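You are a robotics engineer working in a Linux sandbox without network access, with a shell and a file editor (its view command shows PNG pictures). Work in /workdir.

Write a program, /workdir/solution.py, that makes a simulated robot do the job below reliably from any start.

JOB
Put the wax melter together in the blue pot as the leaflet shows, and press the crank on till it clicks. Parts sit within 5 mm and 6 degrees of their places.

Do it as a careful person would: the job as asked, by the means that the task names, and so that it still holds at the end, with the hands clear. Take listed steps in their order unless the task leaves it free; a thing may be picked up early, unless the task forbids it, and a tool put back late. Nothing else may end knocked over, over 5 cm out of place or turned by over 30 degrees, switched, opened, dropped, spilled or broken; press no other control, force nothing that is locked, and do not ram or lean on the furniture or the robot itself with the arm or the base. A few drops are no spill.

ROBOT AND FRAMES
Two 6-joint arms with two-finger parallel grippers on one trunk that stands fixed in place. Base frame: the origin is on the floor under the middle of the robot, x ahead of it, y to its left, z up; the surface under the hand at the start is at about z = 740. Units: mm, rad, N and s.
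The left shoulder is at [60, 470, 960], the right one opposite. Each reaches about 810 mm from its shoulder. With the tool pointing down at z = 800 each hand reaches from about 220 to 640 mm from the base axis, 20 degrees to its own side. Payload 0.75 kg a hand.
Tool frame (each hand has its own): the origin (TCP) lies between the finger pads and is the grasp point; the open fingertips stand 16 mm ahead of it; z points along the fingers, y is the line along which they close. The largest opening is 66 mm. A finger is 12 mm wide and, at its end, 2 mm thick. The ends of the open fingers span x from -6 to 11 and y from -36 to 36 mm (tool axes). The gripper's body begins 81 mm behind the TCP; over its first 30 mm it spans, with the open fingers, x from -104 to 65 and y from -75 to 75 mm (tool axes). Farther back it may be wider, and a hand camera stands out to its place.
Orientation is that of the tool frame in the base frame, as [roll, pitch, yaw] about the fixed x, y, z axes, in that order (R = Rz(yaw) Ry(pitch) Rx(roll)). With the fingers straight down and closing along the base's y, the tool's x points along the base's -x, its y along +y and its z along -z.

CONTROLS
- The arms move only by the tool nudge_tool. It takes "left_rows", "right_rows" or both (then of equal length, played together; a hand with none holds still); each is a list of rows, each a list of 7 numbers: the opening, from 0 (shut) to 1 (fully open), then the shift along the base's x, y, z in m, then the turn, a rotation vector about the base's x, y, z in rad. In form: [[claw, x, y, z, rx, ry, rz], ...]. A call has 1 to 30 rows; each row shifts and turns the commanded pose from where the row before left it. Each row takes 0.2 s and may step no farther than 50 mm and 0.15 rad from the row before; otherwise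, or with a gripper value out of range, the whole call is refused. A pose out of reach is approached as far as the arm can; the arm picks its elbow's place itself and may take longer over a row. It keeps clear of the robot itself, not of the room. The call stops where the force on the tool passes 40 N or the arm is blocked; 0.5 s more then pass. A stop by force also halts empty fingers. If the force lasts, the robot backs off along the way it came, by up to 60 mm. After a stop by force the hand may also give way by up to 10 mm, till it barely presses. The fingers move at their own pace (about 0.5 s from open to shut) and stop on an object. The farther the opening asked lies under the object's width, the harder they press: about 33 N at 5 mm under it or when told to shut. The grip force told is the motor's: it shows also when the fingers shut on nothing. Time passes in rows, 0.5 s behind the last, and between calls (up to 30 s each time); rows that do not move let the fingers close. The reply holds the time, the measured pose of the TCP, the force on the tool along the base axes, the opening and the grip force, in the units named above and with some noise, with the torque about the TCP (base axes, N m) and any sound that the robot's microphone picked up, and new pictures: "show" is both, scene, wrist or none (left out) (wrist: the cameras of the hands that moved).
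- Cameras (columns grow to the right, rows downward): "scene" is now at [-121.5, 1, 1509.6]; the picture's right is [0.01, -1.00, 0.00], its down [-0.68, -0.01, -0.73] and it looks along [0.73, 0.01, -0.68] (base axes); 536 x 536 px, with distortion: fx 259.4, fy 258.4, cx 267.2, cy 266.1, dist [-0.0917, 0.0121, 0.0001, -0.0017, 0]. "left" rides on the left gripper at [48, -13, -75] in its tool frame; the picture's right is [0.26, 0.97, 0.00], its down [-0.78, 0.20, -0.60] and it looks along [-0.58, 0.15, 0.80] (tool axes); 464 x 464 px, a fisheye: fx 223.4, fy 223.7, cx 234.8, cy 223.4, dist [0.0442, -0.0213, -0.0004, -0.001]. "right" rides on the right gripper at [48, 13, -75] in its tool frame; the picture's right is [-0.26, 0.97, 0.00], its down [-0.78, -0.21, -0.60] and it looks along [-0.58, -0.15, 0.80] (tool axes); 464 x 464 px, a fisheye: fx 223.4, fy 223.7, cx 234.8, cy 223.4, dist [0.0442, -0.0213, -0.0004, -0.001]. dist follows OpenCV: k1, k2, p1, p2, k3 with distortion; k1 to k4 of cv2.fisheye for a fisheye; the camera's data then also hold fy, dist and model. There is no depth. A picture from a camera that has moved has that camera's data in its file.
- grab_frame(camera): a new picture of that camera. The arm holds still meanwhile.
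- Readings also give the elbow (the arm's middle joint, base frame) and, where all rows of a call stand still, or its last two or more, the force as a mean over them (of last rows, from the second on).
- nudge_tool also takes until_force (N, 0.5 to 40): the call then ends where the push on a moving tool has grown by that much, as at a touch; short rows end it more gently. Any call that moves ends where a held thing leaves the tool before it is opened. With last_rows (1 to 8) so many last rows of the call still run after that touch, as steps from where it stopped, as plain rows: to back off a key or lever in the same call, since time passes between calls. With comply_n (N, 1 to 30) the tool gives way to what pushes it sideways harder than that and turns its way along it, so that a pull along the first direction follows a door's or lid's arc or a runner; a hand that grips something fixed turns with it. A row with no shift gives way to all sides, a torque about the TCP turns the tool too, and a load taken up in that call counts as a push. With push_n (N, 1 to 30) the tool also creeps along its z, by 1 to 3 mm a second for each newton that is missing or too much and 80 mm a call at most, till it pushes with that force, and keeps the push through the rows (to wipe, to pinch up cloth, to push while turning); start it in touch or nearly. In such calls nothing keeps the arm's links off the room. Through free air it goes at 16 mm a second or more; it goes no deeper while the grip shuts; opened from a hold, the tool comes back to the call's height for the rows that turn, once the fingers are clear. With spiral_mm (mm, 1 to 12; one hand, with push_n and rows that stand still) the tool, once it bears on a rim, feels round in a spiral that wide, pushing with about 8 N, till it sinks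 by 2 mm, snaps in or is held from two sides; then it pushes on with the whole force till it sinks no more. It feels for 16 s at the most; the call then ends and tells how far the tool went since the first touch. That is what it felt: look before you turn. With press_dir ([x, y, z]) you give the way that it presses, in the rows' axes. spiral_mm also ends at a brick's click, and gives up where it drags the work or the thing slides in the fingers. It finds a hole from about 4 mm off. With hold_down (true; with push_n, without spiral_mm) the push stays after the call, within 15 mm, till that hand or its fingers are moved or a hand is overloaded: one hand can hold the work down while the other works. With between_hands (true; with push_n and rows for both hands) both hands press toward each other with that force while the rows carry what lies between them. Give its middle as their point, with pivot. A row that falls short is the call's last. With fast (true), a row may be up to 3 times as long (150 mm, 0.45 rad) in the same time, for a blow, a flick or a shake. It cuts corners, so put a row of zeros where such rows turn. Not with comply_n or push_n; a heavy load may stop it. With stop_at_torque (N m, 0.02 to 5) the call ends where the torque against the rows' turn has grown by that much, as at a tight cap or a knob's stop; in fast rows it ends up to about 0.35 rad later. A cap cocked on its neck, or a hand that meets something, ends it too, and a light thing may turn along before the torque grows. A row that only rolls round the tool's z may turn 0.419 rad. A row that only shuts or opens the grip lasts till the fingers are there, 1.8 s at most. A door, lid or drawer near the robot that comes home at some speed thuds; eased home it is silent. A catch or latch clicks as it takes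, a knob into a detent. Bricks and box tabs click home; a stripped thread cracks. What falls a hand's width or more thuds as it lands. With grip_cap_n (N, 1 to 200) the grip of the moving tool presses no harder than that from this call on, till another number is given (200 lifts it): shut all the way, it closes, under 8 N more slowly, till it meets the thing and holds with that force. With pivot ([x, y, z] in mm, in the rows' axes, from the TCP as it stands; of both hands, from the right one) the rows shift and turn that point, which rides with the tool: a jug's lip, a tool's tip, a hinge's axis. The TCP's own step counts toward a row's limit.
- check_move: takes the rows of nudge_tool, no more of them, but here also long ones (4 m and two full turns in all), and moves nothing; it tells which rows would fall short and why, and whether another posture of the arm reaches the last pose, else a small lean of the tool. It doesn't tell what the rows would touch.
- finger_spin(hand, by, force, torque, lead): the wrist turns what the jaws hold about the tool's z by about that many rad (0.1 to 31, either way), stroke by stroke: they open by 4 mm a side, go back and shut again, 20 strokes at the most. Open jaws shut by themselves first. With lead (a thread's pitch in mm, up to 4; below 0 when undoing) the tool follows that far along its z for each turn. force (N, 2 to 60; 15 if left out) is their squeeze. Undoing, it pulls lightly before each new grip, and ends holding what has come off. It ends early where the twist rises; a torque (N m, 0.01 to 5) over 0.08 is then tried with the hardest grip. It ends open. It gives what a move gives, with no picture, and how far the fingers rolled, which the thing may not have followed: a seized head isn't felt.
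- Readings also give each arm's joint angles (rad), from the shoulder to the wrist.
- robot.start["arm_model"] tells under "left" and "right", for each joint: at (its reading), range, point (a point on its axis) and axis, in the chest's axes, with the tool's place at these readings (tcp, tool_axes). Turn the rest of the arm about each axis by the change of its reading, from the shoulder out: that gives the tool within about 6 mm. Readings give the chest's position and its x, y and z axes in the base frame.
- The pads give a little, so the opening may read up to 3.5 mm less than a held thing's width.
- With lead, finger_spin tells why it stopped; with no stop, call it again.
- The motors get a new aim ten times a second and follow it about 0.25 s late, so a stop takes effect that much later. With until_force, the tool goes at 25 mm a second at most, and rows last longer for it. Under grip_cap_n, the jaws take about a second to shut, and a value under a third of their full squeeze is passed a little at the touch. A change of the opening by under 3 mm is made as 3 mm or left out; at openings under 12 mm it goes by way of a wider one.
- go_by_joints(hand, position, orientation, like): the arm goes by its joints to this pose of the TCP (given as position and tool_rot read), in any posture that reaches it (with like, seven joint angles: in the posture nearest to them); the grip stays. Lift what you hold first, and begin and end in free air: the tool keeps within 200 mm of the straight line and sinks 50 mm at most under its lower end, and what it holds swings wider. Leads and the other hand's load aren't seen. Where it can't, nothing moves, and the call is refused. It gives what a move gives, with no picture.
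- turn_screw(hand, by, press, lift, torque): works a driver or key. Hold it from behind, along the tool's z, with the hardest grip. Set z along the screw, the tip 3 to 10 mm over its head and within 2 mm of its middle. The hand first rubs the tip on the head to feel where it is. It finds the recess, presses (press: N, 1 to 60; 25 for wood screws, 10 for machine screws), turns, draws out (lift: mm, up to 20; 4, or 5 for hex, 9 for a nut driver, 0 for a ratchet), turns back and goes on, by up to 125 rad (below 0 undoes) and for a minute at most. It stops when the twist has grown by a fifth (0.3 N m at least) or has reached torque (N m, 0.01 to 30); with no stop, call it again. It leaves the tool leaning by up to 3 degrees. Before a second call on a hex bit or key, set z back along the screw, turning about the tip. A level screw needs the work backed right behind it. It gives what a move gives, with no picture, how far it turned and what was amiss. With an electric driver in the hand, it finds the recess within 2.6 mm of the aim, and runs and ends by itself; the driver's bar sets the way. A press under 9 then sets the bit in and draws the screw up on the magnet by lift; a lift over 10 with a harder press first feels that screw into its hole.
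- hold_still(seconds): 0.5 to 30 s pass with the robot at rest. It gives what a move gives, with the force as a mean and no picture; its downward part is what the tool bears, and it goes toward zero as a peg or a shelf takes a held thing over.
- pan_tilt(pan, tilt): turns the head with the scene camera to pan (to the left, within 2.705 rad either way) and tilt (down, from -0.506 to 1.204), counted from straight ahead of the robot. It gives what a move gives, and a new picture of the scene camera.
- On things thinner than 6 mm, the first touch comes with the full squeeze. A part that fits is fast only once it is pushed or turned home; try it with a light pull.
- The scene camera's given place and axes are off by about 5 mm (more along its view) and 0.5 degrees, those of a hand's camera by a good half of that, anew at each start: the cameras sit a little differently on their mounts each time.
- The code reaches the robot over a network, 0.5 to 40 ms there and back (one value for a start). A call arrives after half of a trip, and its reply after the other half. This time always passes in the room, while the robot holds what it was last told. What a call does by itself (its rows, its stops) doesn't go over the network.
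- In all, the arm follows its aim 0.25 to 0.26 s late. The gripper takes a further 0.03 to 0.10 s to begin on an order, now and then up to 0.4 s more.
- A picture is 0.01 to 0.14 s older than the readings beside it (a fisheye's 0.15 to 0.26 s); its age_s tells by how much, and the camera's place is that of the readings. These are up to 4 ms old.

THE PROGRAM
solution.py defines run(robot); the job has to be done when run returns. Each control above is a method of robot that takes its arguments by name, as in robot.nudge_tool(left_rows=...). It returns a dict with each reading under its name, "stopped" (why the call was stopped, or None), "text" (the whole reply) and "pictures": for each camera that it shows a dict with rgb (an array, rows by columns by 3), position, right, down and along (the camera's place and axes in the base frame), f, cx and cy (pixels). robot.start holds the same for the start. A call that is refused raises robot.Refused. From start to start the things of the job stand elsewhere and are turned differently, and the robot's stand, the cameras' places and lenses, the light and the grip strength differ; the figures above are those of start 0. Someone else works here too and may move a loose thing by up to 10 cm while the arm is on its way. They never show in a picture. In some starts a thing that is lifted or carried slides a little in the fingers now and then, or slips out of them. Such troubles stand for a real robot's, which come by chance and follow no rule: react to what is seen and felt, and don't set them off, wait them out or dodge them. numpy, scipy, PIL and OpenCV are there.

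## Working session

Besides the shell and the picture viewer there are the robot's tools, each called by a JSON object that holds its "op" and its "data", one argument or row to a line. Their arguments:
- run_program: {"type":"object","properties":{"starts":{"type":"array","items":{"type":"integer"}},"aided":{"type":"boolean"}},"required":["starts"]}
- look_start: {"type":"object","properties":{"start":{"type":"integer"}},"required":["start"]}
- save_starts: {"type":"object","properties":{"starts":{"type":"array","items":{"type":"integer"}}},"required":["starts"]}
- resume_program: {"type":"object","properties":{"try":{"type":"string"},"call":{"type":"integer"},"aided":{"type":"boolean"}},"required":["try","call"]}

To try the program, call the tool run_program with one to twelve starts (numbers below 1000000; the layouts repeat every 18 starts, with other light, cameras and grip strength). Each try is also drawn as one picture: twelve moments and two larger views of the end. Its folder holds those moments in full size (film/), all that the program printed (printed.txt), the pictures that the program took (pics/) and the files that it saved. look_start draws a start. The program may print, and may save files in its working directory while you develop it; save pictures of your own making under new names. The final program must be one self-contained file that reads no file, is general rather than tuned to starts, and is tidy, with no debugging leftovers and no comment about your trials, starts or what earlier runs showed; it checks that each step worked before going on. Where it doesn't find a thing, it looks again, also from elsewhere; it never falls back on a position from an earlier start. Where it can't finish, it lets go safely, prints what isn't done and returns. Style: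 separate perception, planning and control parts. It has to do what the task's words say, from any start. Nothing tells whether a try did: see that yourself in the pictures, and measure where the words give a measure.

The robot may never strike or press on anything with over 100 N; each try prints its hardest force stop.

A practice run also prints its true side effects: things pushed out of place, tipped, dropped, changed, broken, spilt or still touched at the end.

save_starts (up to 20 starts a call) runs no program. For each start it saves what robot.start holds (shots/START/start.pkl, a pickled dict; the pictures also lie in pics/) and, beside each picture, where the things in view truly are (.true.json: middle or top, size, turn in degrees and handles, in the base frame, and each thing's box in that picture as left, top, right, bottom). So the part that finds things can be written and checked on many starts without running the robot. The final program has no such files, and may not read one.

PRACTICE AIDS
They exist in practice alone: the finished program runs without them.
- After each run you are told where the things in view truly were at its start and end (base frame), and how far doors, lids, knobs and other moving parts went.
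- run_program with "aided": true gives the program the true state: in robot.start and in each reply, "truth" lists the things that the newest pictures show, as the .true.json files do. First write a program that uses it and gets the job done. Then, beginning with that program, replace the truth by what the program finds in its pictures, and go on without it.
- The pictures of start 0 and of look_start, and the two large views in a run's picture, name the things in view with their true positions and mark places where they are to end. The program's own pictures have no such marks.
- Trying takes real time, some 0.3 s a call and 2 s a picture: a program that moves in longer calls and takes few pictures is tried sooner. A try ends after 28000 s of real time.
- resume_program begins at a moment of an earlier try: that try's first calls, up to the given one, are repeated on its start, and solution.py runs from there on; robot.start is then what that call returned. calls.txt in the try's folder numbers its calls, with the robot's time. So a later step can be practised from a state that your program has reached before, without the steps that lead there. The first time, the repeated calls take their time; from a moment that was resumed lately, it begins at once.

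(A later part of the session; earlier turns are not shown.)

```bash
cd /workdir; python3 -c "
import json,pickle
from collections import defaultdict
D=defaultdict(list)
for i in range(18):
    T={}
    for c in ['scene','left','right']:
        for t in json.load(open(f'shots/{i}/pics/000_{c}.true.json'))['things']: T[t['name']]=t
    for n,t in T.items(): D[n].append((i,t))
for n,l in D.items():
    print(n)
    for i,t in l: print('  ',i,{k:v for k,v in t.items() if k not in('name','box')})
for i in range(18):
    s=pickle.load(open(f'shots/{i}/start.pkl','rb'))
    print(i,s['left_position'],s['right_position'],s['head pan, tilt'],s['chest position'],s['pictures']['scene']['position'],s['pictures']['scene']['f'],s['pictures']['left']['f'],s['pictures']['scene']['rgb'].shape,s['pictures']['left']['rgb'].shape)
"
python3 -c "
import cv2,numpy as np
ims=[cv2.resize(cv2.imread(f'/workdir/shots/{i}/pics/000_scene.png')[180:380,120:420],None,fx=2,fy=2,interpolation=cv2.INTER_CUBIC) for i in range(18)]
cv2.imwrite('/workdir/m0.png',np.vstack([np.hstack(ims[i*3:i*3+3]) for i in range(3)]))
cv2.imwrite('/workdir/m1.png',np.vstack([np.hstack(ims[i*3:i*3+3]) for i in range(3,6)]))
"
```

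```text
water pot
   0 {'centre': [537.0, 18.0, 807.0], 'size': [219.0, 172.0, 135.0], 'yaw': -167.0, 'tilt': 0, 'foot_top_z': [740.0, 875.0]}
   1 {'centre': [459.0, -23.0, 807.0], 'size': [219.0, 172.0, 135.0], 'yaw': -129.0, 'tilt': 0, 'foot_top_z': [740.0, 875.0]}
   2 {'centre': [502.0, -67.0, 807.0], 'size': [219.0, 172.0, 135.0], 'yaw': -179.0, 'tilt': 0, 'foot_top_z': [740.0, 875.0]}
   3 {'centre': [478.0, -15.0, 807.0], 'size': [219.0, 172.0, 135.0], 'yaw': 67.0, 'tilt': 0, 'foot_top_z': [740.0, 875.0]}
   4 {'centre': [529.0, -20.0, 807.0], 'size': [219.0, 172.0, 135.0], 'yaw': -113.0, 'tilt': 0, 'foot_top_z': [740.0, 875.0]}
   5 {'centre': [497.0, -23.0, 807.0], 'size': [219.0, 172.0, 135.0], 'yaw': 89.0, 'tilt': 0, 'foot_top_z': [740.0, 875.0]}
   6 {'centre': [505.0, -27.0, 807.0], 'size': [219.0, 172.0, 135.0], 'yaw': 2.0, 'tilt': 0, 'foot_top_z': [740.0, 875.0]}
   7 {'centre': [447.0, 8.0, 807.0], 'size': [219.0, 172.0, 135.0], 'yaw': -94.0, 'tilt': 0, 'foot_top_z': [740.0, 875.0]}
   8 {'centre': [559.0, -75.0, 807.0], 'size': [219.0, 172.0, 135.0], 'yaw': -85.0, 'tilt': 0, 'foot_top_z': [740.0, 875.0]}
   9 {'centre': [553.0, -33.0, 807.0], 'size': [219.0, 172.0, 135.0], 'yaw': -178.0, 'tilt': 0, 'foot_top_z': [740.0, 875.0]}
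   10 {'centre': [495.0, -13.0, 807.0], 'size': [219.0, 172.0, 135.0], 'yaw': 129.0, 'tilt': 0, 'foot_top_z': [740.0, 875.0]}
   11 {'centre': [554.0, -4.0, 807.0], 'size': [219.0, 172.0, 135.0], 'yaw': 110.0, 'tilt': 0, 'foot_top_z': [740.0, 875.0]}
   12 {'centre': [568.0, -17.0, 807.0], 'size': [219.0, 172.0, 135.0], 'yaw': -61.0, 'tilt': 0, 'foot_top_z': [740.0, 875.0]}
   13 {'centre': [515.0, -29.0, 807.0], 'size': [219.0, 172.0, 135.0], 'yaw': -98.0, 'tilt': 0, 'foot_top_z': [740.0, 875.0]}
   14 {'centre': [434.0, -24.0, 807.0], 'size': [219.0, 172.0, 135.0], 'yaw': 92.0, 'tilt': 0, 'foot_top_z': [740.0, 875.0]}
   15 {'centre': [435.0, -15.0, 807.0], 'size': [219.0, 172.0, 135.0], 'yaw': -91.0, 'tilt': 0, 'foot_top_z': [740.0, 875.0]}
   16 {'centre': [463.0, -92.0, 807.0], 'size': [219.0, 172.0, 135.0], 'yaw': -83.0, 'tilt': 0, 'foot_top_z': [740.0, 875.0]}
   17 {'centre': [448.0, -57.0, 807.0], 'size': [219.0, 172.0, 135.0], 'yaw': -76.0, 'tilt': 0, 'foot_top_z': [740.0, 875.0]}
trivet
   0 {'centre': [378.0, 242.0, 751.0], 'size': [138.0, 138.0, 15.0], 'yaw': -90.0, 'tilt': 0, 'foot_top_z': [744.0, 759.0]}
   1 {'centre': [328.0, 242.0, 751.0], 'size': [138.0, 138.0, 15.0], 'yaw': -90.0, 'tilt': 0, 'foot_top_z': [744.0, 759.0]}
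   2 {'centre': [377.0, 223.0, 751.0], 'size': [138.0, 138.0, 15.0], 'yaw': -95.0, 'tilt': 0, 'foot_top_z': [744.0, 759.0]}
   3 {'centre': [370.0, 259.0, 751.0], 'size': [138.0, 138.0, 15.0], 'yaw': -96.0, 'tilt': 0, 'foot_top_z': [744.0, 759.0]}
   4 {'centre': [379.0, 241.0, 751.0], 'size': [138.0, 138.0, 15.0], 'yaw': -89.0, 'tilt': 0, 'foot_top_z': [744.0, 759.0]}
   5 {'centre': [374.0, 243.0, 751.0], 'size': [138.0, 138.0, 15.0], 'yaw': -101.0, 'tilt': 0, 'foot_top_z': [744.0, 759.0]}
   6 {'centre': [397.0, 203.0, 751.0], 'size': [138.0, 138.0, 15.0], 'yaw': -89.0, 'tilt': 0, 'foot_top_z': [744.0, 759.0]}
   7 {'centre': [327.0, 241.0, 751.0], 'size': [138.0, 138.0, 15.0], 'yaw': -91.0, 'tilt': 0, 'foot_top_z': [744.0, 759.0]}
   8 {'centre': [438.0, 166.0, 751.0], 'size': [138.0, 138.0, 15.0], 'yaw': -85.0, 'tilt': 0, 'foot_top_z': [744.0, 759.0]}
   9 {'centre': [436.0, 210.0, 751.0], 'size': [138.0, 138.0, 15.0], 'yaw': -91.0, 'tilt': 0, 'foot_top_z': [744.0, 759.0]}
   10 {'centre': [378.0, 242.0, 751.0], 'size': [138.0, 138.0, 15.0], 'yaw': -90.0, 'tilt': 0, 'foot_top_z': [744.0, 759.0]}
   11 {'centre': [437.0, 246.0, 751.0], 'size': [138.0, 138.0, 15.0], 'yaw': -91.0, 'tilt': 0, 'foot_top_z': [744.0, 759.0]}
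   12 {'centre': [428.0, 242.0, 751.0], 'size': [138.0, 138.0, 15.0], 'yaw': -90.0, 'tilt': 0, 'foot_top_z': [744.0, 759.0]}
   13 {'centre': [382.0, 232.0, 751.0], 'size': [138.0, 138.0, 15.0], 'yaw': -88.0, 'tilt': 0, 'foot_top_z': [744.0, 759.0]}
   14 {'centre': [328.0, 242.0, 751.0], 'size': [138.0, 138.0, 15.0], 'yaw': -90.0, 'tilt': 0, 'foot_top_z': [744.0, 759.0]}
   15 {'centre': [328.0, 242.0, 751.0], 'size': [138.0, 138.0, 15.0], 'yaw': -90.0, 'tilt': 0, 'foot_top_z': [744.0, 759.0]}
   16 {'centre': [328.0, 142.0, 751.0], 'size': [138.0, 138.0, 15.0], 'yaw': -90.0, 'tilt': 0, 'foot_top_z': [744.0, 759.0]}
   17 {'centre': [328.0, 192.0, 751.0], 'size': [138.0, 138.0, 15.0], 'yaw': -90.0, 'tilt': 0, 'foot_top_z': [744.0, 759.0]}
wax pot
   0 {'centre': [516.0, 306.0, 791.0], 'size': [141.0, 141.0, 95.0], 'yaw': -90.0, 'tilt': 0, 'foot_top_z': [744.0, 839.0]}
   1 {'centre': [466.0, 306.0, 791.0], 'size': [141.0, 141.0, 95.0], 'yaw': -90.0, 'tilt': 0, 'foot_top_z': [744.0, 839.0]}
   2 {'centre': [520.0, 275.0, 791.0], 'size': [141.0, 141.0, 95.0], 'yaw': -95.0, 'tilt': 0, 'foot_top_z': [744.0, 839.0]}
   3 {'centre': [513.0, 309.0, 791.0], 'size': [141.0, 141.0, 95.0], 'yaw': -96.0, 'tilt': 0, 'foot_top_z': [744.0, 839.0]}
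   4 {'centre': [517.0, 307.0, 791.0], 'size': [141.0, 141.0, 95.0], 'yaw': -89.0, 'tilt': 0, 'foot_top_z': [744.0, 839.0]}
   5 {'centre': [522.0, 280.0, 791.0], 'size': [141.0, 141.0, 95.0], 'yaw': -101.0, 'tilt': 0, 'foot_top_z': [744.0, 839.0]}
   6 {'centre': [534.0, 270.0, 791.0], 'size': [141.0, 141.0, 95.0], 'yaw': -89.0, 'tilt': 0, 'foot_top_z': [744.0, 839.0]}
   7 {'centre': [466.0, 302.0, 791.0], 'size': [141.0, 141.0, 95.0], 'yaw': -91.0, 'tilt': 0, 'foot_top_z': [744.0, 839.0]}
   8 {'centre': [569.0, 243.0, 791.0], 'size': [141.0, 141.0, 95.0], 'yaw': -85.0, 'tilt': 0, 'foot_top_z': [744.0, 839.0]}
   9 {'centre': [576.0, 272.0, 791.0], 'size': [141.0, 141.0, 95.0], 'yaw': -91.0, 'tilt': 0, 'foot_top_z': [744.0, 839.0]}
   10 {'centre': [516.0, 306.0, 791.0], 'size': [141.0, 141.0, 95.0], 'yaw': -90.0, 'tilt': 0, 'foot_top_z': [744.0, 839.0]}
   11 {'centre': [576.0, 307.0, 791.0], 'size': [141.0, 141.0, 95.0], 'yaw': -91.0, 'tilt': 0, 'foot_top_z': [744.0, 839.0]}
   12 {'centre': [566.0, 306.0, 791.0], 'size': [141.0, 141.0, 95.0], 'yaw': -90.0, 'tilt': 0, 'foot_top_z': [744.0, 839.0]}
   13 {'centre': [517.0, 301.0, 791.0], 'size': [141.0, 141.0, 95.0], 'yaw': -88.0, 'tilt': 0, 'foot_top_z': [744.0, 839.0]}
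   14 {'centre': [466.0, 306.0, 791.0], 'size': [141.0, 141.0, 95.0], 'yaw': -90.0, 'tilt': 0, 'foot_top_z': [744.0, 839.0]}
   15 {'centre': [466.0, 306.0, 791.0], 'size': [141.0, 141.0, 95.0], 'yaw': -90.0, 'tilt': 0, 'foot_top_z': [744.0, 839.0]}
   16 {'centre': [466.0, 206.0, 791.0], 'size': [141.0, 141.0, 95.0], 'yaw': -90.0, 'tilt': 0, 'foot_top_z': [744.0, 839.0]}
   17 {'centre': [466.0, 256.0, 791.0], 'size': [141.0, 141.0, 95.0], 'yaw': -90.0, 'tilt': 0, 'foot_top_z': [744.0, 839.0]}
stirrer
   0 {'centre': [353.0, -265.0, 820.0], 'size': [94.0, 8.0, 142.0], 'yaw': -90.0, 'tilt': 0, 'foot_top_z': [749.0, 891.0]}
   1 {'centre': [289.0, -265.0, 820.0], 'size': [94.0, 8.0, 142.0], 'yaw': -92.0, 'tilt': 0, 'foot_top_z': [749.0, 891.0]}
   2 {'centre': [343.0, -265.0, 820.0], 'size': [94.0, 8.0, 142.0], 'yaw': -90.0, 'tilt': 0, 'foot_top_z': [749.0, 891.0]}
   3 {'centre': [343.0, -265.0, 820.0], 'size': [94.0, 8.0, 142.0], 'yaw': -93.0, 'tilt': 0, 'foot_top_z': [749.0, 891.0]}
   4 {'centre': [353.0, -265.0, 820.0], 'size': [94.0, 8.0, 142.0], 'yaw': -90.0, 'tilt': 0, 'foot_top_z': [749.0, 891.0]}
   5 {'centre': [344.0, -262.0, 820.0], 'size': [94.0, 8.0, 142.0], 'yaw': -93.0, 'tilt': 0, 'foot_top_z': [749.0, 891.0]}
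   6 {'centre': [342.0, -286.0, 820.0], 'size': [94.0, 8.0, 142.0], 'yaw': -84.0, 'tilt': 0, 'foot_top_z': [749.0, 891.0]}
   7 {'centre': [299.0, -276.0, 820.0], 'size': [94.0, 8.0, 142.0], 'yaw': -87.0, 'tilt': 0, 'foot_top_z': [749.0, 891.0]}
   8 {'centre': [388.0, -327.0, 820.0], 'size': [94.0, 8.0, 142.0], 'yaw': -88.0, 'tilt': 0, 'foot_top_z': [749.0, 891.0]}
   9 {'centre': [403.0, -265.0, 820.0], 'size': [94.0, 8.0, 142.0], 'yaw': -90.0, 'tilt': 0, 'foot_top_z': [749.0, 891.0]}
   10 {'centre': [326.0, -268.0, 820.0], 'size': [94.0, 8.0, 142.0], 'yaw': -90.0, 'tilt': 0, 'foot_top_z': [749.0, 891.0]}
   11 {'centre': [386.0, -310.0, 820.0], 'size': [94.0, 8.0, 142.0], 'yaw': -83.0, 'tilt': 0, 'foot_top_z': [749.0, 891.0]}
   12 {'centre': [401.0, -275.0, 820.0], 'size': [94.0, 8.0, 142.0], 'yaw': -88.0, 'tilt': 0, 'foot_top_z': [749.0, 891.0]}
   13 {'centre': [337.0, -282.0, 820.0], 'size': [94.0, 8.0, 142.0], 'yaw': -83.0, 'tilt': 0, 'foot_top_z': [749.0, 891.0]}
   14 {'centre': [289.0, -264.0, 820.0], 'size': [94.0, 8.0, 142.0], 'yaw': -90.0, 'tilt': 0, 'foot_top_z': [749.0, 891.0]}
   15 {'centre': [303.0, -265.0, 820.0], 'size': [94.0, 8.0, 142.0], 'yaw': -90.0, 'tilt': 0, 'foot_top_z': [749.0, 891.0]}
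   16 {'centre': [299.0, -363.0, 820.0], 'size': [94.0, 8.0, 142.0], 'yaw': -94.0, 'tilt': 0, 'foot_top_z': [749.0, 891.0]}
   17 {'centre': [294.0, -317.0, 820.0], 'size': [94.0, 8.0, 142.0], 'yaw': -90.0, 'tilt': 0, 'foot_top_z': [749.0, 891.0]}
melter lid
   0 {'centre': [492.0, -275.0, 766.0], 'size': [128.0, 166.0, 45.0], 'yaw': -90.0, 'tilt': 0, 'foot_top_z': [744.0, 789.0]}
   1 {'centre': [427.0, -280.0, 766.0], 'size': [128.0, 166.0, 45.0], 'yaw': -92.0, 'tilt': 0, 'foot_top_z': [744.0, 789.0]}
   2 {'centre': [482.0, -276.0, 766.0], 'size': [128.0, 166.0, 45.0], 'yaw': -90.0, 'tilt': 0, 'foot_top_z': [744.0, 789.0]}
   3 {'centre': [481.0, -282.0, 766.0], 'size': [128.0, 166.0, 45.0], 'yaw': -93.0, 'tilt': 0, 'foot_top_z': [744.0, 789.0]}
   4 {'centre': [492.0, -275.0, 766.0], 'size': [128.0, 166.0, 45.0], 'yaw': -90.0, 'tilt': 0, 'foot_top_z': [744.0, 789.0]}
   5 {'centre': [482.0, -278.0, 766.0], 'size': [128.0, 166.0, 45.0], 'yaw': -93.0, 'tilt': 0, 'foot_top_z': [744.0, 789.0]}
   6 {'centre': [481.0, -282.0, 766.0], 'size': [128.0, 166.0, 45.0], 'yaw': -84.0, 'tilt': 0, 'foot_top_z': [744.0, 789.0]}
   7 {'centre': [438.0, -279.0, 766.0], 'size': [128.0, 166.0, 45.0], 'yaw': -87.0, 'tilt': 0, 'foot_top_z': [744.0, 789.0]}
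   8 {'centre': [527.0, -334.0, 766.0], 'size': [128.0, 166.0, 45.0], 'yaw': -88.0, 'tilt': 0, 'foot_top_z': [744.0, 789.0]}
   9 {'centre': [542.0, -275.0, 766.0], 'size': [128.0, 166.0, 45.0], 'yaw': -90.0, 'tilt': 0, 'foot_top_z': [744.0, 789.0]}
   10 {'centre': [465.0, -278.0, 766.0], 'size': [128.0, 166.0, 45.0], 'yaw': -90.0, 'tilt': 0, 'foot_top_z': [744.0, 789.0]}
   11 {'centre': [525.0, -302.0, 766.0], 'size': [128.0, 166.0, 45.0], 'yaw': -83.0, 'tilt': 0, 'foot_top_z': [744.0, 789.0]}
   12 {'centre': [540.0, -282.0, 766.0], 'size': [128.0, 166.0, 45.0], 'yaw': -88.0, 'tilt': 0, 'foot_top_z': [744.0, 789.0]}
   13 {'centre': [476.0, -276.0, 766.0], 'size': [128.0, 166.0, 45.0], 'yaw': -83.0, 'tilt': 0, 'foot_top_z': [744.0, 789.0]}
   14 {'centre': [428.0, -274.0, 766.0], 'size': [128.0, 166.0, 45.0], 'yaw': -90.0, 'tilt': 0, 'foot_top_z': [744.0, 789.0]}
   15 {'centre': [442.0, -275.0, 766.0], 'size': [128.0, 166.0, 45.0], 'yaw': -90.0, 'tilt': 0, 'foot_top_z': [744.0, 789.0]}
   16 {'centre': [437.0, -383.0, 766.0], 'size': [128.0, 166.0, 45.0], 'yaw': -94.0, 'tilt': 0, 'foot_top_z': [744.0, 789.0]}
   17 {'centre': [433.0, -327.0, 766.0], 'size': [128.0, 166.0, 45.0], 'yaw': -90.0, 'tilt': 0, 'foot_top_z': [744.0, 789.0]}
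wax strainer
   0 {'centre': [541.0, 201.0, 760.0], 'size': [40.0, 40.0, 32.0], 'yaw': -84.0, 'tilt': 0, 'foot_top_z': [744.0, 776.0]}
   1 {'centre': [479.0, 177.0, 760.0], 'size': [40.0, 40.0, 32.0], 'yaw': -166.0, 'tilt': 0, 'foot_top_z': [744.0, 776.0]}
   2 {'centre': [532.0, 160.0, 760.0], 'size': [40.0, 40.0, 32.0], 'yaw': -95.0, 'tilt': 0, 'foot_top_z': [744.0, 776.0]}
   3 {'centre': [488.0, 199.0, 760.0], 'size': [40.0, 40.0, 32.0], 'yaw': 138.0, 'tilt': 0, 'foot_top_z': [744.0, 776.0]}
   4 {'centre': [526.0, 167.0, 760.0], 'size': [40.0, 40.0, 32.0], 'yaw': 151.0, 'tilt': 0, 'foot_top_z': [744.0, 776.0]}
   5 {'centre': [522.0, 164.0, 760.0], 'size': [40.0, 40.0, 32.0], 'yaw': -101.0, 'tilt': 0, 'foot_top_z': [744.0, 776.0]}
   6 {'centre': [597.0, 153.0, 760.0], 'size': [40.0, 40.0, 32.0], 'yaw': -10.0, 'tilt': 0, 'foot_top_z': [744.0, 776.0]}
   7 {'centre': [442.0, 184.0, 760.0], 'size': [40.0, 40.0, 32.0], 'yaw': -106.0, 'tilt': 0, 'foot_top_z': [744.0, 776.0]}
   8 {'centre': [582.0, 111.0, 760.0], 'size': [40.0, 40.0, 32.0], 'yaw': 128.0, 'tilt': 0, 'foot_top_z': [744.0, 776.0]}
   9 {'centre': [596.0, 158.0, 760.0], 'size': [40.0, 40.0, 32.0], 'yaw': -91.0, 'tilt': 0, 'foot_top_z': [744.0, 776.0]}
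   10 {'centre': [493.0, 195.0, 760.0], 'size': [40.0, 40.0, 32.0], 'yaw': -142.0, 'tilt': 0, 'foot_top_z': [744.0, 776.0]}
   11 {'centre': [578.0, 173.0, 760.0], 'size': [40.0, 40.0, 32.0], 'yaw': 75.0, 'tilt': 0, 'foot_top_z': [744.0, 776.0]}
   12 {'centre': [531.0, 178.0, 760.0], 'size': [40.0, 40.0, 32.0], 'yaw': 87.0, 'tilt': 0, 'foot_top_z': [744.0, 776.0]}
   13 {'centre': [543.0, 162.0, 760.0], 'size': [40.0, 40.0, 32.0], 'yaw': -137.0, 'tilt': 0, 'foot_top_z': [744.0, 776.0]}
   14 {'centre': [464.0, 181.0, 760.0], 'size': [40.0, 40.0, 32.0], 'yaw': -47.0, 'tilt': 0, 'foot_top_z': [744.0, 776.0]}
   15 {'centre': [439.0, 189.0, 760.0], 'size': [40.0, 40.0, 32.0], 'yaw': 88.0, 'tilt': 0, 'foot_top_z': [744.0, 776.0]}
   16 {'centre': [438.0, 76.0, 760.0], 'size': [40.0, 40.0, 32.0], 'yaw': -66.0, 'tilt': 0, 'foot_top_z': [744.0, 776.0]}
   17 {'centre': [525.0, 123.0, 760.0], 'size': [40.0, 40.0, 32.0], 'yaw': 15.0, 'tilt': 0, 'foot_top_z': [744.0, 776.0]}
stopper
   0 {'centre': [363.0, 352.0, 755.0], 'size': [34.0, 34.0, 22.0], 'yaw': -90.0, 'tilt': 0, 'foot_top_z': [744.0, 766.0]}
   1 {'centre': [313.0, 352.0, 755.0], 'size': [34.0, 34.0, 22.0], 'yaw': -90.0, 'tilt': 0, 'foot_top_z': [744.0, 766.0]}
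   2 {'centre': [372.0, 334.0, 755.0], 'size': [34.0, 34.0, 22.0], 'yaw': -95.0, 'tilt': 0, 'foot_top_z': [744.0, 766.0]}
   3 {'centre': [366.0, 370.0, 755.0], 'size': [34.0, 34.0, 22.0], 'yaw': -96.0, 'tilt': 0, 'foot_top_z': [744.0, 766.0]}
   4 {'centre': [363.0, 351.0, 755.0], 'size': [34.0, 34.0, 22.0], 'yaw': -89.0, 'tilt': 0, 'foot_top_z': [744.0, 766.0]}
   5 {'centre': [380.0, 354.0, 755.0], 'size': [34.0, 34.0, 22.0], 'yaw': -101.0, 'tilt': 0, 'foot_top_z': [744.0, 766.0]}
   6 {'centre': [380.0, 313.0, 755.0], 'size': [34.0, 34.0, 22.0], 'yaw': -89.0, 'tilt': 0, 'foot_top_z': [744.0, 766.0]}
   7 {'centre': [315.0, 351.0, 755.0], 'size': [34.0, 34.0, 22.0], 'yaw': -91.0, 'tilt': 0, 'foot_top_z': [744.0, 766.0]}
   8 {'centre': [413.0, 275.0, 755.0], 'size': [34.0, 34.0, 22.0], 'yaw': -85.0, 'tilt': 0, 'foot_top_z': [744.0, 766.0]}
   9 {'centre': [423.0, 321.0, 755.0], 'size': [34.0, 34.0, 22.0], 'yaw': -91.0, 'tilt': 0, 'foot_top_z': [744.0, 766.0]}
   10 {'centre': [363.0, 352.0, 755.0], 'size': [34.0, 34.0, 22.0], 'yaw': -90.0, 'tilt': 0, 'foot_top_z': [744.0, 766.0]}
   11 {'centre': [424.0, 356.0, 755.0], 'size': [34.0, 34.0, 22.0], 'yaw': -91.0, 'tilt': 0, 'foot_top_z': [744.0, 766.0]}
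   12 {'centre': [413.0, 352.0, 755.0], 'size': [34.0, 34.0, 22.0], 'yaw': -90.0, 'tilt': 0, 'foot_top_z': [744.0, 766.0]}
< truncated 3 characters >13 {'centre': [363.0, 342.0, 755.0], 'size': [34.0, 34.0, 22.0], 'yaw': -88.0, 'tilt': 0, 'foot_top_z': [744.0, 766.0]}
   14 {'centre': [313.0, 352.0, 755.0], 'size': [34.0, 34.0, 22.0], 'yaw': -90.0, 'tilt': 0, 'foot_top_z': [744.0, 766.0]}
   15 {'centre': [313.0, 352.0, 755.0], 'size': [34.0, 34.0, 22.0], 'yaw': -90.0, 'tilt': 0, 'foot_top_z': [744.0, 766.0]}
   16 {'centre': [313.0, 252.0, 755.0], 'size': [34.0, 34.0, 22.0], 'yaw': -90.0, 'tilt': 0, 'foot_top_z': [744.0, 766.0]}
   17 {'centre': [313.0, 302.0, 755.0], 'size': [34.0, 34.0, 22.0], 'yaw': -90.0, 'tilt': 0, 'foot_top_z': [744.0, 766.0]}
dial thermometer
   0 {'centre': [353.0, -356.0, 784.0], 'size': [30.0, 30.0, 71.0], 'yaw': -90.0, 'tilt': 1, 'foot_top_z': [748.0, 820.0]}
   1 {'centre': [285.0, -355.0, 784.0], 'size': [30.0, 30.0, 71.0], 'yaw': -92.0, 'tilt': 1, 'foot_top_z': [748.0, 820.0]}
   2 {'centre': [343.0, -356.0, 784.0], 'size': [30.0, 30.0, 71.0], 'yaw': -90.0, 'tilt': 1, 'foot_top_z': [748.0, 820.0]}
   3 {'centre': [339.0, -356.0, 784.0], 'size': [30.0, 30.0, 71.0], 'yaw': -93.0, 'tilt': 1, 'foot_top_z': [748.0, 820.0]}
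   4 {'centre': [353.0, -356.0, 784.0], 'size': [30.0, 30.0, 71.0], 'yaw': -90.0, 'tilt': 1, 'foot_top_z': [748.0, 820.0]}
   5 {'centre': [340.0, -353.0, 784.0], 'size': [30.0, 30.0, 71.0], 'yaw': -93.0, 'tilt': 1, 'foot_top_z': [748.0, 820.0]}
   6 {'centre': [352.0, -377.0, 784.0], 'size': [30.0, 30.0, 71.0], 'yaw': -84.0, 'tilt': 1, 'foot_top_z': [748.0, 820.0]}
   7 {'centre': [304.0, -367.0, 784.0], 'size': [30.0, 30.0, 71.0], 'yaw': -87.0, 'tilt': 1, 'foot_top_z': [748.0, 820.0]}
   8 {'centre': [391.0, -418.0, 784.0], 'size': [30.0, 30.0, 71.0], 'yaw': -88.0, 'tilt': 1, 'foot_top_z': [748.0, 820.0]}
   9 {'centre': [404.0, -356.0, 784.0], 'size': [30.0, 30.0, 71.0], 'yaw': -90.0, 'tilt': 1, 'foot_top_z': [748.0, 820.0]}
   10 {'centre': [327.0, -359.0, 784.0], 'size': [30.0, 30.0, 71.0], 'yaw': -90.0, 'tilt': 1, 'foot_top_z': [748.0, 820.0]}
   11 {'centre': [398.0, -400.0, 784.0], 'size': [30.0, 30.0, 71.0], 'yaw': -83.0, 'tilt': 1, 'foot_top_z': [748.0, 820.0]}
   12 {'centre': [404.0, -366.0, 784.0], 'size': [30.0, 30.0, 71.0], 'yaw': -88.0, 'tilt': 1, 'foot_top_z': [748.0, 820.0]}
   13 {'centre': [348.0, -372.0, 784.0], 'size': [30.0, 30.0, 71.0], 'yaw': -83.0, 'tilt': 1, 'foot_top_z': [748.0, 820.0]}
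   14 {'centre': [289.0, -355.0, 784.0], 'size': [30.0, 30.0, 71.0], 'yaw': -90.0, 'tilt': 1, 'foot_top_z': [748.0, 820.0]}
   15 {'centre': [303.0, -356.0, 784.0], 'size': [30.0, 30.0, 71.0], 'yaw': -90.0, 'tilt': 1, 'foot_top_z': [748.0, 820.0]}
   16 {'centre': [293.0, -454.0, 784.0], 'size': [30.0, 30.0, 71.0], 'yaw': -94.0, 'tilt': 1, 'foot_top_z': [748.0, 820.0]}
   17 {'centre': [294.0, -408.0, 784.0], 'size': [30.0, 30.0, 71.0], 'yaw': -90.0, 'tilt': 1, 'foot_top_z': [748.0, 820.0]}
crank
   0 {'centre': [537.0, -392.0, 753.0], 'size': [20.0, 72.0, 36.0], 'yaw': 17.0, 'tilt': 88, 'foot_top_z': [741.0, 766.0]}
   1 {'centre': [437.0, -391.0, 762.0], 'size': [20.0, 72.0, 36.0], 'yaw': -92.0, 'tilt': 0, 'foot_top_z': [744.0, 780.0]}
   2 {'centre': [506.0, -395.0, 753.0], 'size': [20.0, 72.0, 36.0], 'yaw': -41.0, 'tilt': 88, 'foot_top_z': [741.0, 766.0]}
   3 {'centre': [465.0, -377.0, 753.0], 'size': [20.0, 72.0, 36.0], 'yaw': -130.0, 'tilt': 88, 'foot_top_z': [741.0, 766.0]}
   4 {'centre': [524.0, -388.0, 753.0], 'size': [20.0, 72.0, 36.0], 'yaw': -111.0, 'tilt': 88, 'foot_top_z': [741.0, 766.0]}
   5 {'centre': [465.0, -389.0, 753.0], 'size': [20.0, 72.0, 36.0], 'yaw': 157.0, 'tilt': 88, 'foot_top_z': [741.0, 766.0]}
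   6 {'centre': [507.0, -390.0, 762.0], 'size': [20.0, 72.0, 36.0], 'yaw': -84.0, 'tilt': 0, 'foot_top_z': [744.0, 780.0]}
   7 {'centre': [487.0, -396.0, 753.0], 'size': [20.0, 72.0, 36.0], 'yaw': 176.0, 'tilt': 88, 'foot_top_z': [741.0, 766.0]}
   8 {'centre': [545.0, -443.0, 762.0], 'size': [20.0, 72.0, 36.0], 'yaw': -88.0, 'tilt': 0, 'foot_top_z': [744.0, 780.0]}
   9 {'centre': [571.0, -384.0, 753.0], 'size': [20.0, 72.0, 36.0], 'yaw': -116.0, 'tilt': 88, 'foot_top_z': [741.0, 766.0]}
   10 {'centre': [480.0, -388.0, 762.0], 'size': [20.0, 72.0, 36.0], 'yaw': -90.0, 'tilt': 0, 'foot_top_z': [744.0, 780.0]}
   11 {'centre': [584.0, -392.0, 753.0], 'size': [20.0, 72.0, 36.0], 'yaw': 31.0, 'tilt': 88, 'foot_top_z': [741.0, 766.0]}
   12 {'centre': [558.0, -400.0, 753.0], 'size': [20.0, 72.0, 36.0], 'yaw': -162.0, 'tilt': 88, 'foot_top_z': [741.0, 766.0]}
   13 {'centre': [504.0, -383.0, 762.0], 'size': [20.0, 72.0, 36.0], 'yaw': -83.0, 'tilt': 0, 'foot_top_z': [744.0, 780.0]}
   14 {'centre': [442.0, -384.0, 762.0], 'size': [20.0, 72.0, 36.0], 'yaw': -90.0, 'tilt': 0, 'foot_top_z': [744.0, 780.0]}
   15 {'centre': [457.0, -385.0, 762.0], 'size': [20.0, 72.0, 36.0], 'yaw': -90.0, 'tilt': 0, 'foot_top_z': [744.0, 780.0]}
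   16 {'centre': [444.0, -494.0, 762.0], 'size': [20.0, 72.0, 36.0], 'yaw': -94.0, 'tilt': 0, 'foot_top_z': [744.0, 780.0]}
   17 {'centre': [447.0, -437.0, 762.0], 'size': [20.0, 72.0, 36.0], 'yaw': -90.0, 'tilt': 0, 'foot_top_z': [744.0, 780.0]}
stirrer block
   0 {'centre': [353.0, -295.0, 760.0], 'size': [170.0, 55.0, 32.0], 'yaw': -90.0, 'tilt': 0, 'foot_top_z': [744.0, 776.0]}
   1 {'centre': [287.0, -294.0, 760.0], 'size': [170.0, 55.0, 32.0], 'yaw': -92.0, 'tilt': 0, 'foot_top_z': [744.0, 776.0]}
   2 {'centre': [343.0, -295.0, 760.0], 'size': [170.0, 55.0, 32.0], 'yaw': -90.0, 'tilt': 0, 'foot_top_z': [744.0, 776.0]}
   3 {'centre': [342.0, -295.0, 760.0], 'size': [170.0, 55.0, 32.0], 'yaw': -93.0, 'tilt': 0, 'foot_top_z': [744.0, 776.0]}
   4 {'centre': [353.0, -295.0, 760.0], 'size': [170.0, 55.0, 32.0], 'yaw': -90.0, 'tilt': 0, 'foot_top_z': [744.0, 776.0]}
   5 {'centre': [342.0, -292.0, 760.0], 'size': [170.0, 55.0, 32.0], 'yaw': -93.0, 'tilt': 0, 'foot_top_z': [744.0, 776.0]}
   6 {'centre': [345.0, -316.0, 760.0], 'size': [170.0, 55.0, 32.0], 'yaw': -84.0, 'tilt': 0, 'foot_top_z': [744.0, 776.0]}
   7 {'centre': [300.0, -306.0, 760.0], 'size': [170.0, 55.0, 32.0], 'yaw': -87.0, 'tilt': 0, 'foot_top_z': [744.0, 776.0]}
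   8 {'centre': [389.0, -357.0, 760.0], 'size': [170.0, 55.0, 32.0], 'yaw': -88.0, 'tilt': 0, 'foot_top_z': [744.0, 776.0]}
   9 {'centre': [403.0, -295.0, 760.0], 'size': [170.0, 55.0, 32.0], 'yaw': -90.0, 'tilt': 0, 'foot_top_z': [744.0, 776.0]}
   10 {'centre': [326.0, -298.0, 760.0], 'size': [170.0, 55.0, 32.0], 'yaw': -90.0, 'tilt': 0, 'foot_top_z': [744.0, 776.0]}
   11 {'centre': [389.0, -340.0, 760.0], 'size': [170.0, 55.0, 32.0], 'yaw': -83.0, 'tilt': 0, 'foot_top_z': [744.0, 776.0]}
   12 {'centre': [402.0, -305.0, 760.0], 'size': [170.0, 55.0, 32.0], 'yaw': -88.0, 'tilt': 0, 'foot_top_z': [744.0, 776.0]}
   13 {'centre': [340.0, -312.0, 760.0], 'size': [170.0, 55.0, 32.0], 'yaw': -83.0, 'tilt': 0, 'foot_top_z': [744.0, 776.0]}
   14 {'centre': [289.0, -294.0, 760.0], 'size': [170.0, 55.0, 32.0], 'yaw': -90.0, 'tilt': 0, 'foot_top_z': [744.0, 776.0]}
   15 {'centre': [303.0, -295.0, 760.0], 'size': [170.0, 55.0, 32.0], 'yaw': -90.0, 'tilt': 0, 'foot_top_z': [744.0, 776.0]}
   16 {'centre': [297.0, -393.0, 760.0], 'size': [170.0, 55.0, 32.0], 'yaw': -94.0, 'tilt': 0, 'foot_top_z': [744.0, 776.0]}
   17 {'centre': [294.0, -347.0, 760.0], 'size': [170.0, 55.0, 32.0], 'yaw': -90.0, 'tilt': 0, 'foot_top_z': [744.0, 776.0]}
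lid tray
   0 {'centre': [448.0, -310.0, 746.0], 'size': [250.0, 300.0, 13.0], 'yaw': -90.0, 'tilt': 0, 'foot_top_z': [740.0, 753.0]}
   1 {'centre': [382.0, -313.0, 746.0], 'size': [250.0, 300.0, 13.0], 'yaw': -92.0, 'tilt': 0, 'foot_top_z': [740.0, 753.0]}
   2 {'centre': [438.0, -311.0, 746.0], 'size': [250.0, 300.0, 13.0], 'yaw': -90.0, 'tilt': 0, 'foot_top_z': [740.0, 753.0]}
   3 {'centre': [436.0, -315.0, 746.0], 'size': [250.0, 300.0, 13.0], 'yaw': -93.0, 'tilt': 0, 'foot_top_z': [740.0, 753.0]}
   4 {'centre': [448.0, -310.0, 746.0], 'size': [250.0, 300.0, 13.0], 'yaw': -90.0, 'tilt': 0, 'foot_top_z': [740.0, 753.0]}
   5 {'centre': [437.0, -311.0, 746.0], 'size': [250.0, 300.0, 13.0], 'yaw': -93.0, 'tilt': 0, 'foot_top_z': [740.0, 753.0]}
   6 {'centre': [441.0, -322.0, 746.0], 'size': [250.0, 300.0, 13.0], 'yaw': -84.0, 'tilt': 0, 'foot_top_z': [740.0, 753.0]}
   7 {'centre': [396.0, -316.0, 746.0], 'size': [250.0, 300.0, 13.0], 'yaw': -87.0, 'tilt': 0, 'foot_top_z': [740.0, 753.0]}
   8 {'centre': [484.0, -370.0, 746.0], 'size': [250.0, 300.0, 13.0], 'yaw': -88.0, 'tilt': 0, 'foot_top_z': [740.0, 753.0]}
   9 {'centre': [498.0, -310.0, 746.0], 'size': [250.0, 300.0, 13.0], 'yaw': -90.0, 'tilt': 0, 'foot_top_z': [740.0, 753.0]}
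   10 {'centre': [421.0, -313.0, 746.0], 'size': [250.0, 300.0, 13.0], 'yaw': -90.0, 'tilt': 0, 'foot_top_z': [740.0, 753.0]}
   11 {'centre': [486.0, -342.0, 746.0], 'size': [250.0, 300.0, 13.0], 'yaw': -83.0, 'tilt': 0, 'foot_top_z': [740.0, 753.0]}
   12 {'centre': [497.0, -318.0, 746.0], 'size': [250.0, 300.0, 13.0], 'yaw': -88.0, 'tilt': 0, 'foot_top_z': [740.0, 753.0]}
   13 {'centre': [436.0, -316.0, 746.0], 'size': [250.0, 300.0, 13.0], 'yaw': -83.0, 'tilt': 0, 'foot_top_z': [740.0, 753.0]}
   14 {'centre': [384.0, -309.0, 746.0], 'size': [250.0, 300.0, 13.0], 'yaw': -90.0, 'tilt': 0, 'foot_top_z': [740.0, 753.0]}
   15 {'centre': [398.0, -310.0, 746.0], 'size': [250.0, 300.0, 13.0], 'yaw': -90.0, 'tilt': 0, 'foot_top_z': [740.0, 753.0]}
   16 {'centre': [391.0, -415.0, 746.0], 'size': [250.0, 300.0, 13.0], 'yaw': -94.0, 'tilt': 0, 'foot_top_z': [740.0, 753.0]}
   17 {'centre': [389.0, -362.0, 746.0], 'size': [250.0, 300.0, 13.0], 'yaw': -90.0, 'tilt': 0, 'foot_top_z': [740.0, 753.0]}
pot tray
   0 {'centre': [448.0, 270.0, 746.0], 'size': [250.0, 300.0, 13.0], 'yaw': -90.0, 'tilt': 0, 'foot_top_z': [740.0, 753.0]}
   1 {'centre': [398.0, 270.0, 746.0], 'size': [250.0, 300.0, 13.0], 'yaw': -90.0, 'tilt': 0, 'foot_top_z': [740.0, 753.0]}
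   2 {'centre': [449.0, 245.0, 746.0], 'size': [250.0, 300.0, 13.0], 'yaw': -95.0, 'tilt': 0, 'foot_top_z': [740.0, 753.0]}
   3 {'centre': [442.0, 280.0, 746.0], 'size': [250.0, 300.0, 13.0], 'yaw': -96.0, 'tilt': 0, 'foot_top_z': [740.0, 753.0]}
   4 {'centre': [449.0, 270.0, 746.0], 'size': [250.0, 300.0, 13.0], 'yaw': -89.0, 'tilt': 0, 'foot_top_z': [740.0, 753.0]}
   5 {'centre': [448.0, 258.0, 746.0], 'size': [250.0, 300.0, 13.0], 'yaw': -101.0, 'tilt': 0, 'foot_top_z': [740.0, 753.0]}
   6 {'centre': [467.0, 233.0, 746.0], 'size': [250.0, 300.0, 13.0], 'yaw': -89.0, 'tilt': 0, 'foot_top_z': [740.0, 753.0]}
   7 {'centre': [398.0, 267.0, 746.0], 'size': [250.0, 300.0, 13.0], 'yaw': -91.0, 'tilt': 0, 'foot_top_z': [740.0, 753.0]}
   8 {'centre': [505.0, 201.0, 746.0], 'size': [250.0, 300.0, 13.0], 'yaw': -85.0, 'tilt': 0, 'foot_top_z': [740.0, 753.0]}
   9 {'centre': [507.0, 237.0, 746.0], 'size': [250.0, 300.0, 13.0], 'yaw': -91.0, 'tilt': 0, 'foot_top_z': [740.0, 753.0]}
   10 {'centre': [448.0, 270.0, 746.0], 'size': [250.0, 300.0, 13.0], 'yaw': -90.0, 'tilt': 0, 'foot_top_z': [740.0, 753.0]}
   11 {'centre': [507.0, 272.0, 746.0], 'size': [250.0, 300.0, 13.0], 'yaw': -91.0, 'tilt': 0, 'foot_top_z': [740.0, 753.0]}
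   12 {'centre': [498.0, 270.0, 746.0], 'size': [250.0, 300.0, 13.0], 'yaw': -90.0, 'tilt': 0, 'foot_top_z': [740.0, 753.0]}
   13 {'centre': [451.0, 263.0, 746.0], 'size': [250.0, 300.0, 13.0], 'yaw': -88.0, 'tilt': 0, 'foot_top_z': [740.0, 753.0]}
   14 {'centre': [398.0, 270.0, 746.0], 'size': [250.0, 300.0, 13.0], 'yaw': -90.0, 'tilt': 0, 'foot_top_z': [740.0, 753.0]}
   15 {'centre': [398.0, 270.0, 746.0], 'size': [250.0, 300.0, 13.0], 'yaw': -90.0, 'tilt': 0, 'foot_top_z': [740.0, 753.0]}
   16 {'centre': [398.0, 170.0, 746.0], 'size': [250.0, 300.0, 13.0], 'yaw': -90.0, 'tilt': 0, 'foot_top_z': [740.0, 753.0]}
   17 {'centre': [398.0, 220.0, 746.0], 'size': [250.0, 300.0, 13.0], 'yaw': -90.0, 'tilt': 0, 'foot_top_z': [740.0, 753.0]}
melter leaflet
   7 {'centre': [708.0, 12.0, 873.0], 'size': [420.0, 193.0, 265.0], 'yaw': -91.0, 'tilt': 0, 'foot_top_z': [740.0, 1005.0]}
   16 {'centre': [705.0, -88.0, 873.0], 'size': [420.0, 193.0, 265.0], 'yaw': -91.0, 'tilt': 0, 'foot_top_z': [740.0, 1005.0]}
   17 {'centre': [734.0, -48.0, 873.0], 'size': [420.0, 193.0, 265.0], 'yaw': -87.0, 'tilt': 0, 'foot_top_z': [740.0, 1005.0]}
0 [273.3, 94.3, 1052.3] [323.4, -142.6, 1054.1] [0.012, 0.75] [-0.0, 0.1, 960.0] [-1.2150e+02  1.0000e+00  1.5096e+03] 259.4 223.4 (536, 536, 3) (464, 464, 3)
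1 [316.8, 158.2, 1073.6] [320.3, -150.0, 1065.7] [0.063, 0.995] [-0.0, -0.1, 960.1] [-135.3    4.5 1490.2] 276.9 223.4 (536, 536, 3) (464, 464, 3)
2 [270.9, 102.0, 1074.8] [267.8, -108.0, 1073.6] [0.035, 0.92] [-0.0, 0.0, 959.9] [-130.4    2.6 1495.8] 305.2 223.4 (536, 536, 3) (464, 464, 3)
3 [331.8, 124.4, 1045.3] [271.9, -98.7, 1070.9] [-0.087, 0.997] [-0.1, 0.0, 959.9] [-135.4   -6.3 1490. ] 263.4 223.4 (536, 536, 3) (464, 464, 3)
4 [384.5, 161.2, 971.4] [311.2, -167.3, 1042.6] [0.094, 0.709] [0.1, 0.2, 959.9] [-120.     8.2 1513.2] 256.3 223.4 (536, 536, 3) (464, 464, 3)
5 [325.1, 140.7, 1022.1] [368.5, -195.2, 1005.0] [0.096, 0.923] [-0.0, -0.0, 959.9] [-131.     7.3 1495.5] 262.8 223.4 (536, 536, 3) (464, 464, 3)
6 [279.2, 75.0, 1052.4] [309.3, -171.5, 1092.4] [-0.127, 0.834] [0.0, 0.1, 960.1] [-126.3  -10.2 1502.5] 272.1 223.4 (536, 536, 3) (464, 464, 3)
7 [272.9, 98.2, 1063.1] [375.4, -182.2, 1007.1] [-0.047, 0.812] [0.0, 0.1, 960.2] [-124.5   -4.  1504.3] 321.8 223.4 (536, 536, 3) (464, 464, 3)
8 [340.5, 94.2, 1013.8] [360.7, -210.2, 1042.9] [-0.059, 0.784] [-0.1, 0.0, 960.1] [-123.3   -4.9 1506.6] 259.8 223.4 (536, 536, 3) (464, 464, 3)
9 [339.6, 97.9, 971.9] [315.8, -159.4, 1074.4] [0.007, 0.883] [0.1, 0.0, 960.1] [-1.2830e+02  5.0000e-01  1.4985e+03] 300.2 223.4 (536, 536, 3) (464, 464, 3)
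10 [333.1, 118.9, 1051.9] [325.5, -137.8, 1050.8] [-0.058, 0.888] [-0.0, 0.1, 959.9] [-128.7   -4.5 1498.2] 292.0 223.4 (536, 536, 3) (464, 464, 3)
11 [320.5, 149.8, 1022.0] [380.3, -170.4, 971.7] [-0.075, 0.833] [0.1, -0.1, 959.9] [-125.8   -6.1 1502.6] 272.0 223.4 (536, 536, 3) (464, 464, 3)
12 [335.9, 107.6, 970.6] [316.2, -157.5, 1064.2] [0.045, 0.691] [0.1, 0.0, 959.7] [-119.1    4.  1514.6] 297.9 223.4 (536, 536, 3) (464, 464, 3)
13 [271.3, 101.0, 1054.7] [322.4, -143.2, 1027.8] [-0.115, 0.859] [0.1, -0.1, 960.0] [-127.5   -9.2 1500.6] 280.8 223.4 (536, 536, 3) (464, 464, 3)
14 [277.4, 82.0, 1062.5] [264.1, -117.7, 1073.8] [-0.028, 0.929] [-0.0, 0.1, 960.0] [-131.    -2.1 1495. ] 272.1 223.4 (536, 536, 3) (464, 464, 3)
15 [322.9, 144.4, 994.4] [264.4, -118.4, 1075.4] [0.002, 0.82] [-0.1, -0.0, 960.0] [-1.2500e+02  2.0000e-01  1.5037e+03] 325.2 223.4 (536, 536, 3) (464, 464, 3)
16 [348.9, 45.8, 969.5] [358.4, -296.3, 1091.3] [-0.197, 0.878] [-0.1, 0.2, 960.0] [-129.6  -15.4 1498.9] 297.6 223.4 (536, 536, 3) (464, 464, 3)
17 [344.8, 76.4, 1034.0] [399.5, -249.2, 1001.2] [-0.113, 0.934] [0.0, 0.0, 960.1] [-131.8   -8.7 1494.7] 261.6 223.4 (536, 536, 3) (464, 464, 3)
```

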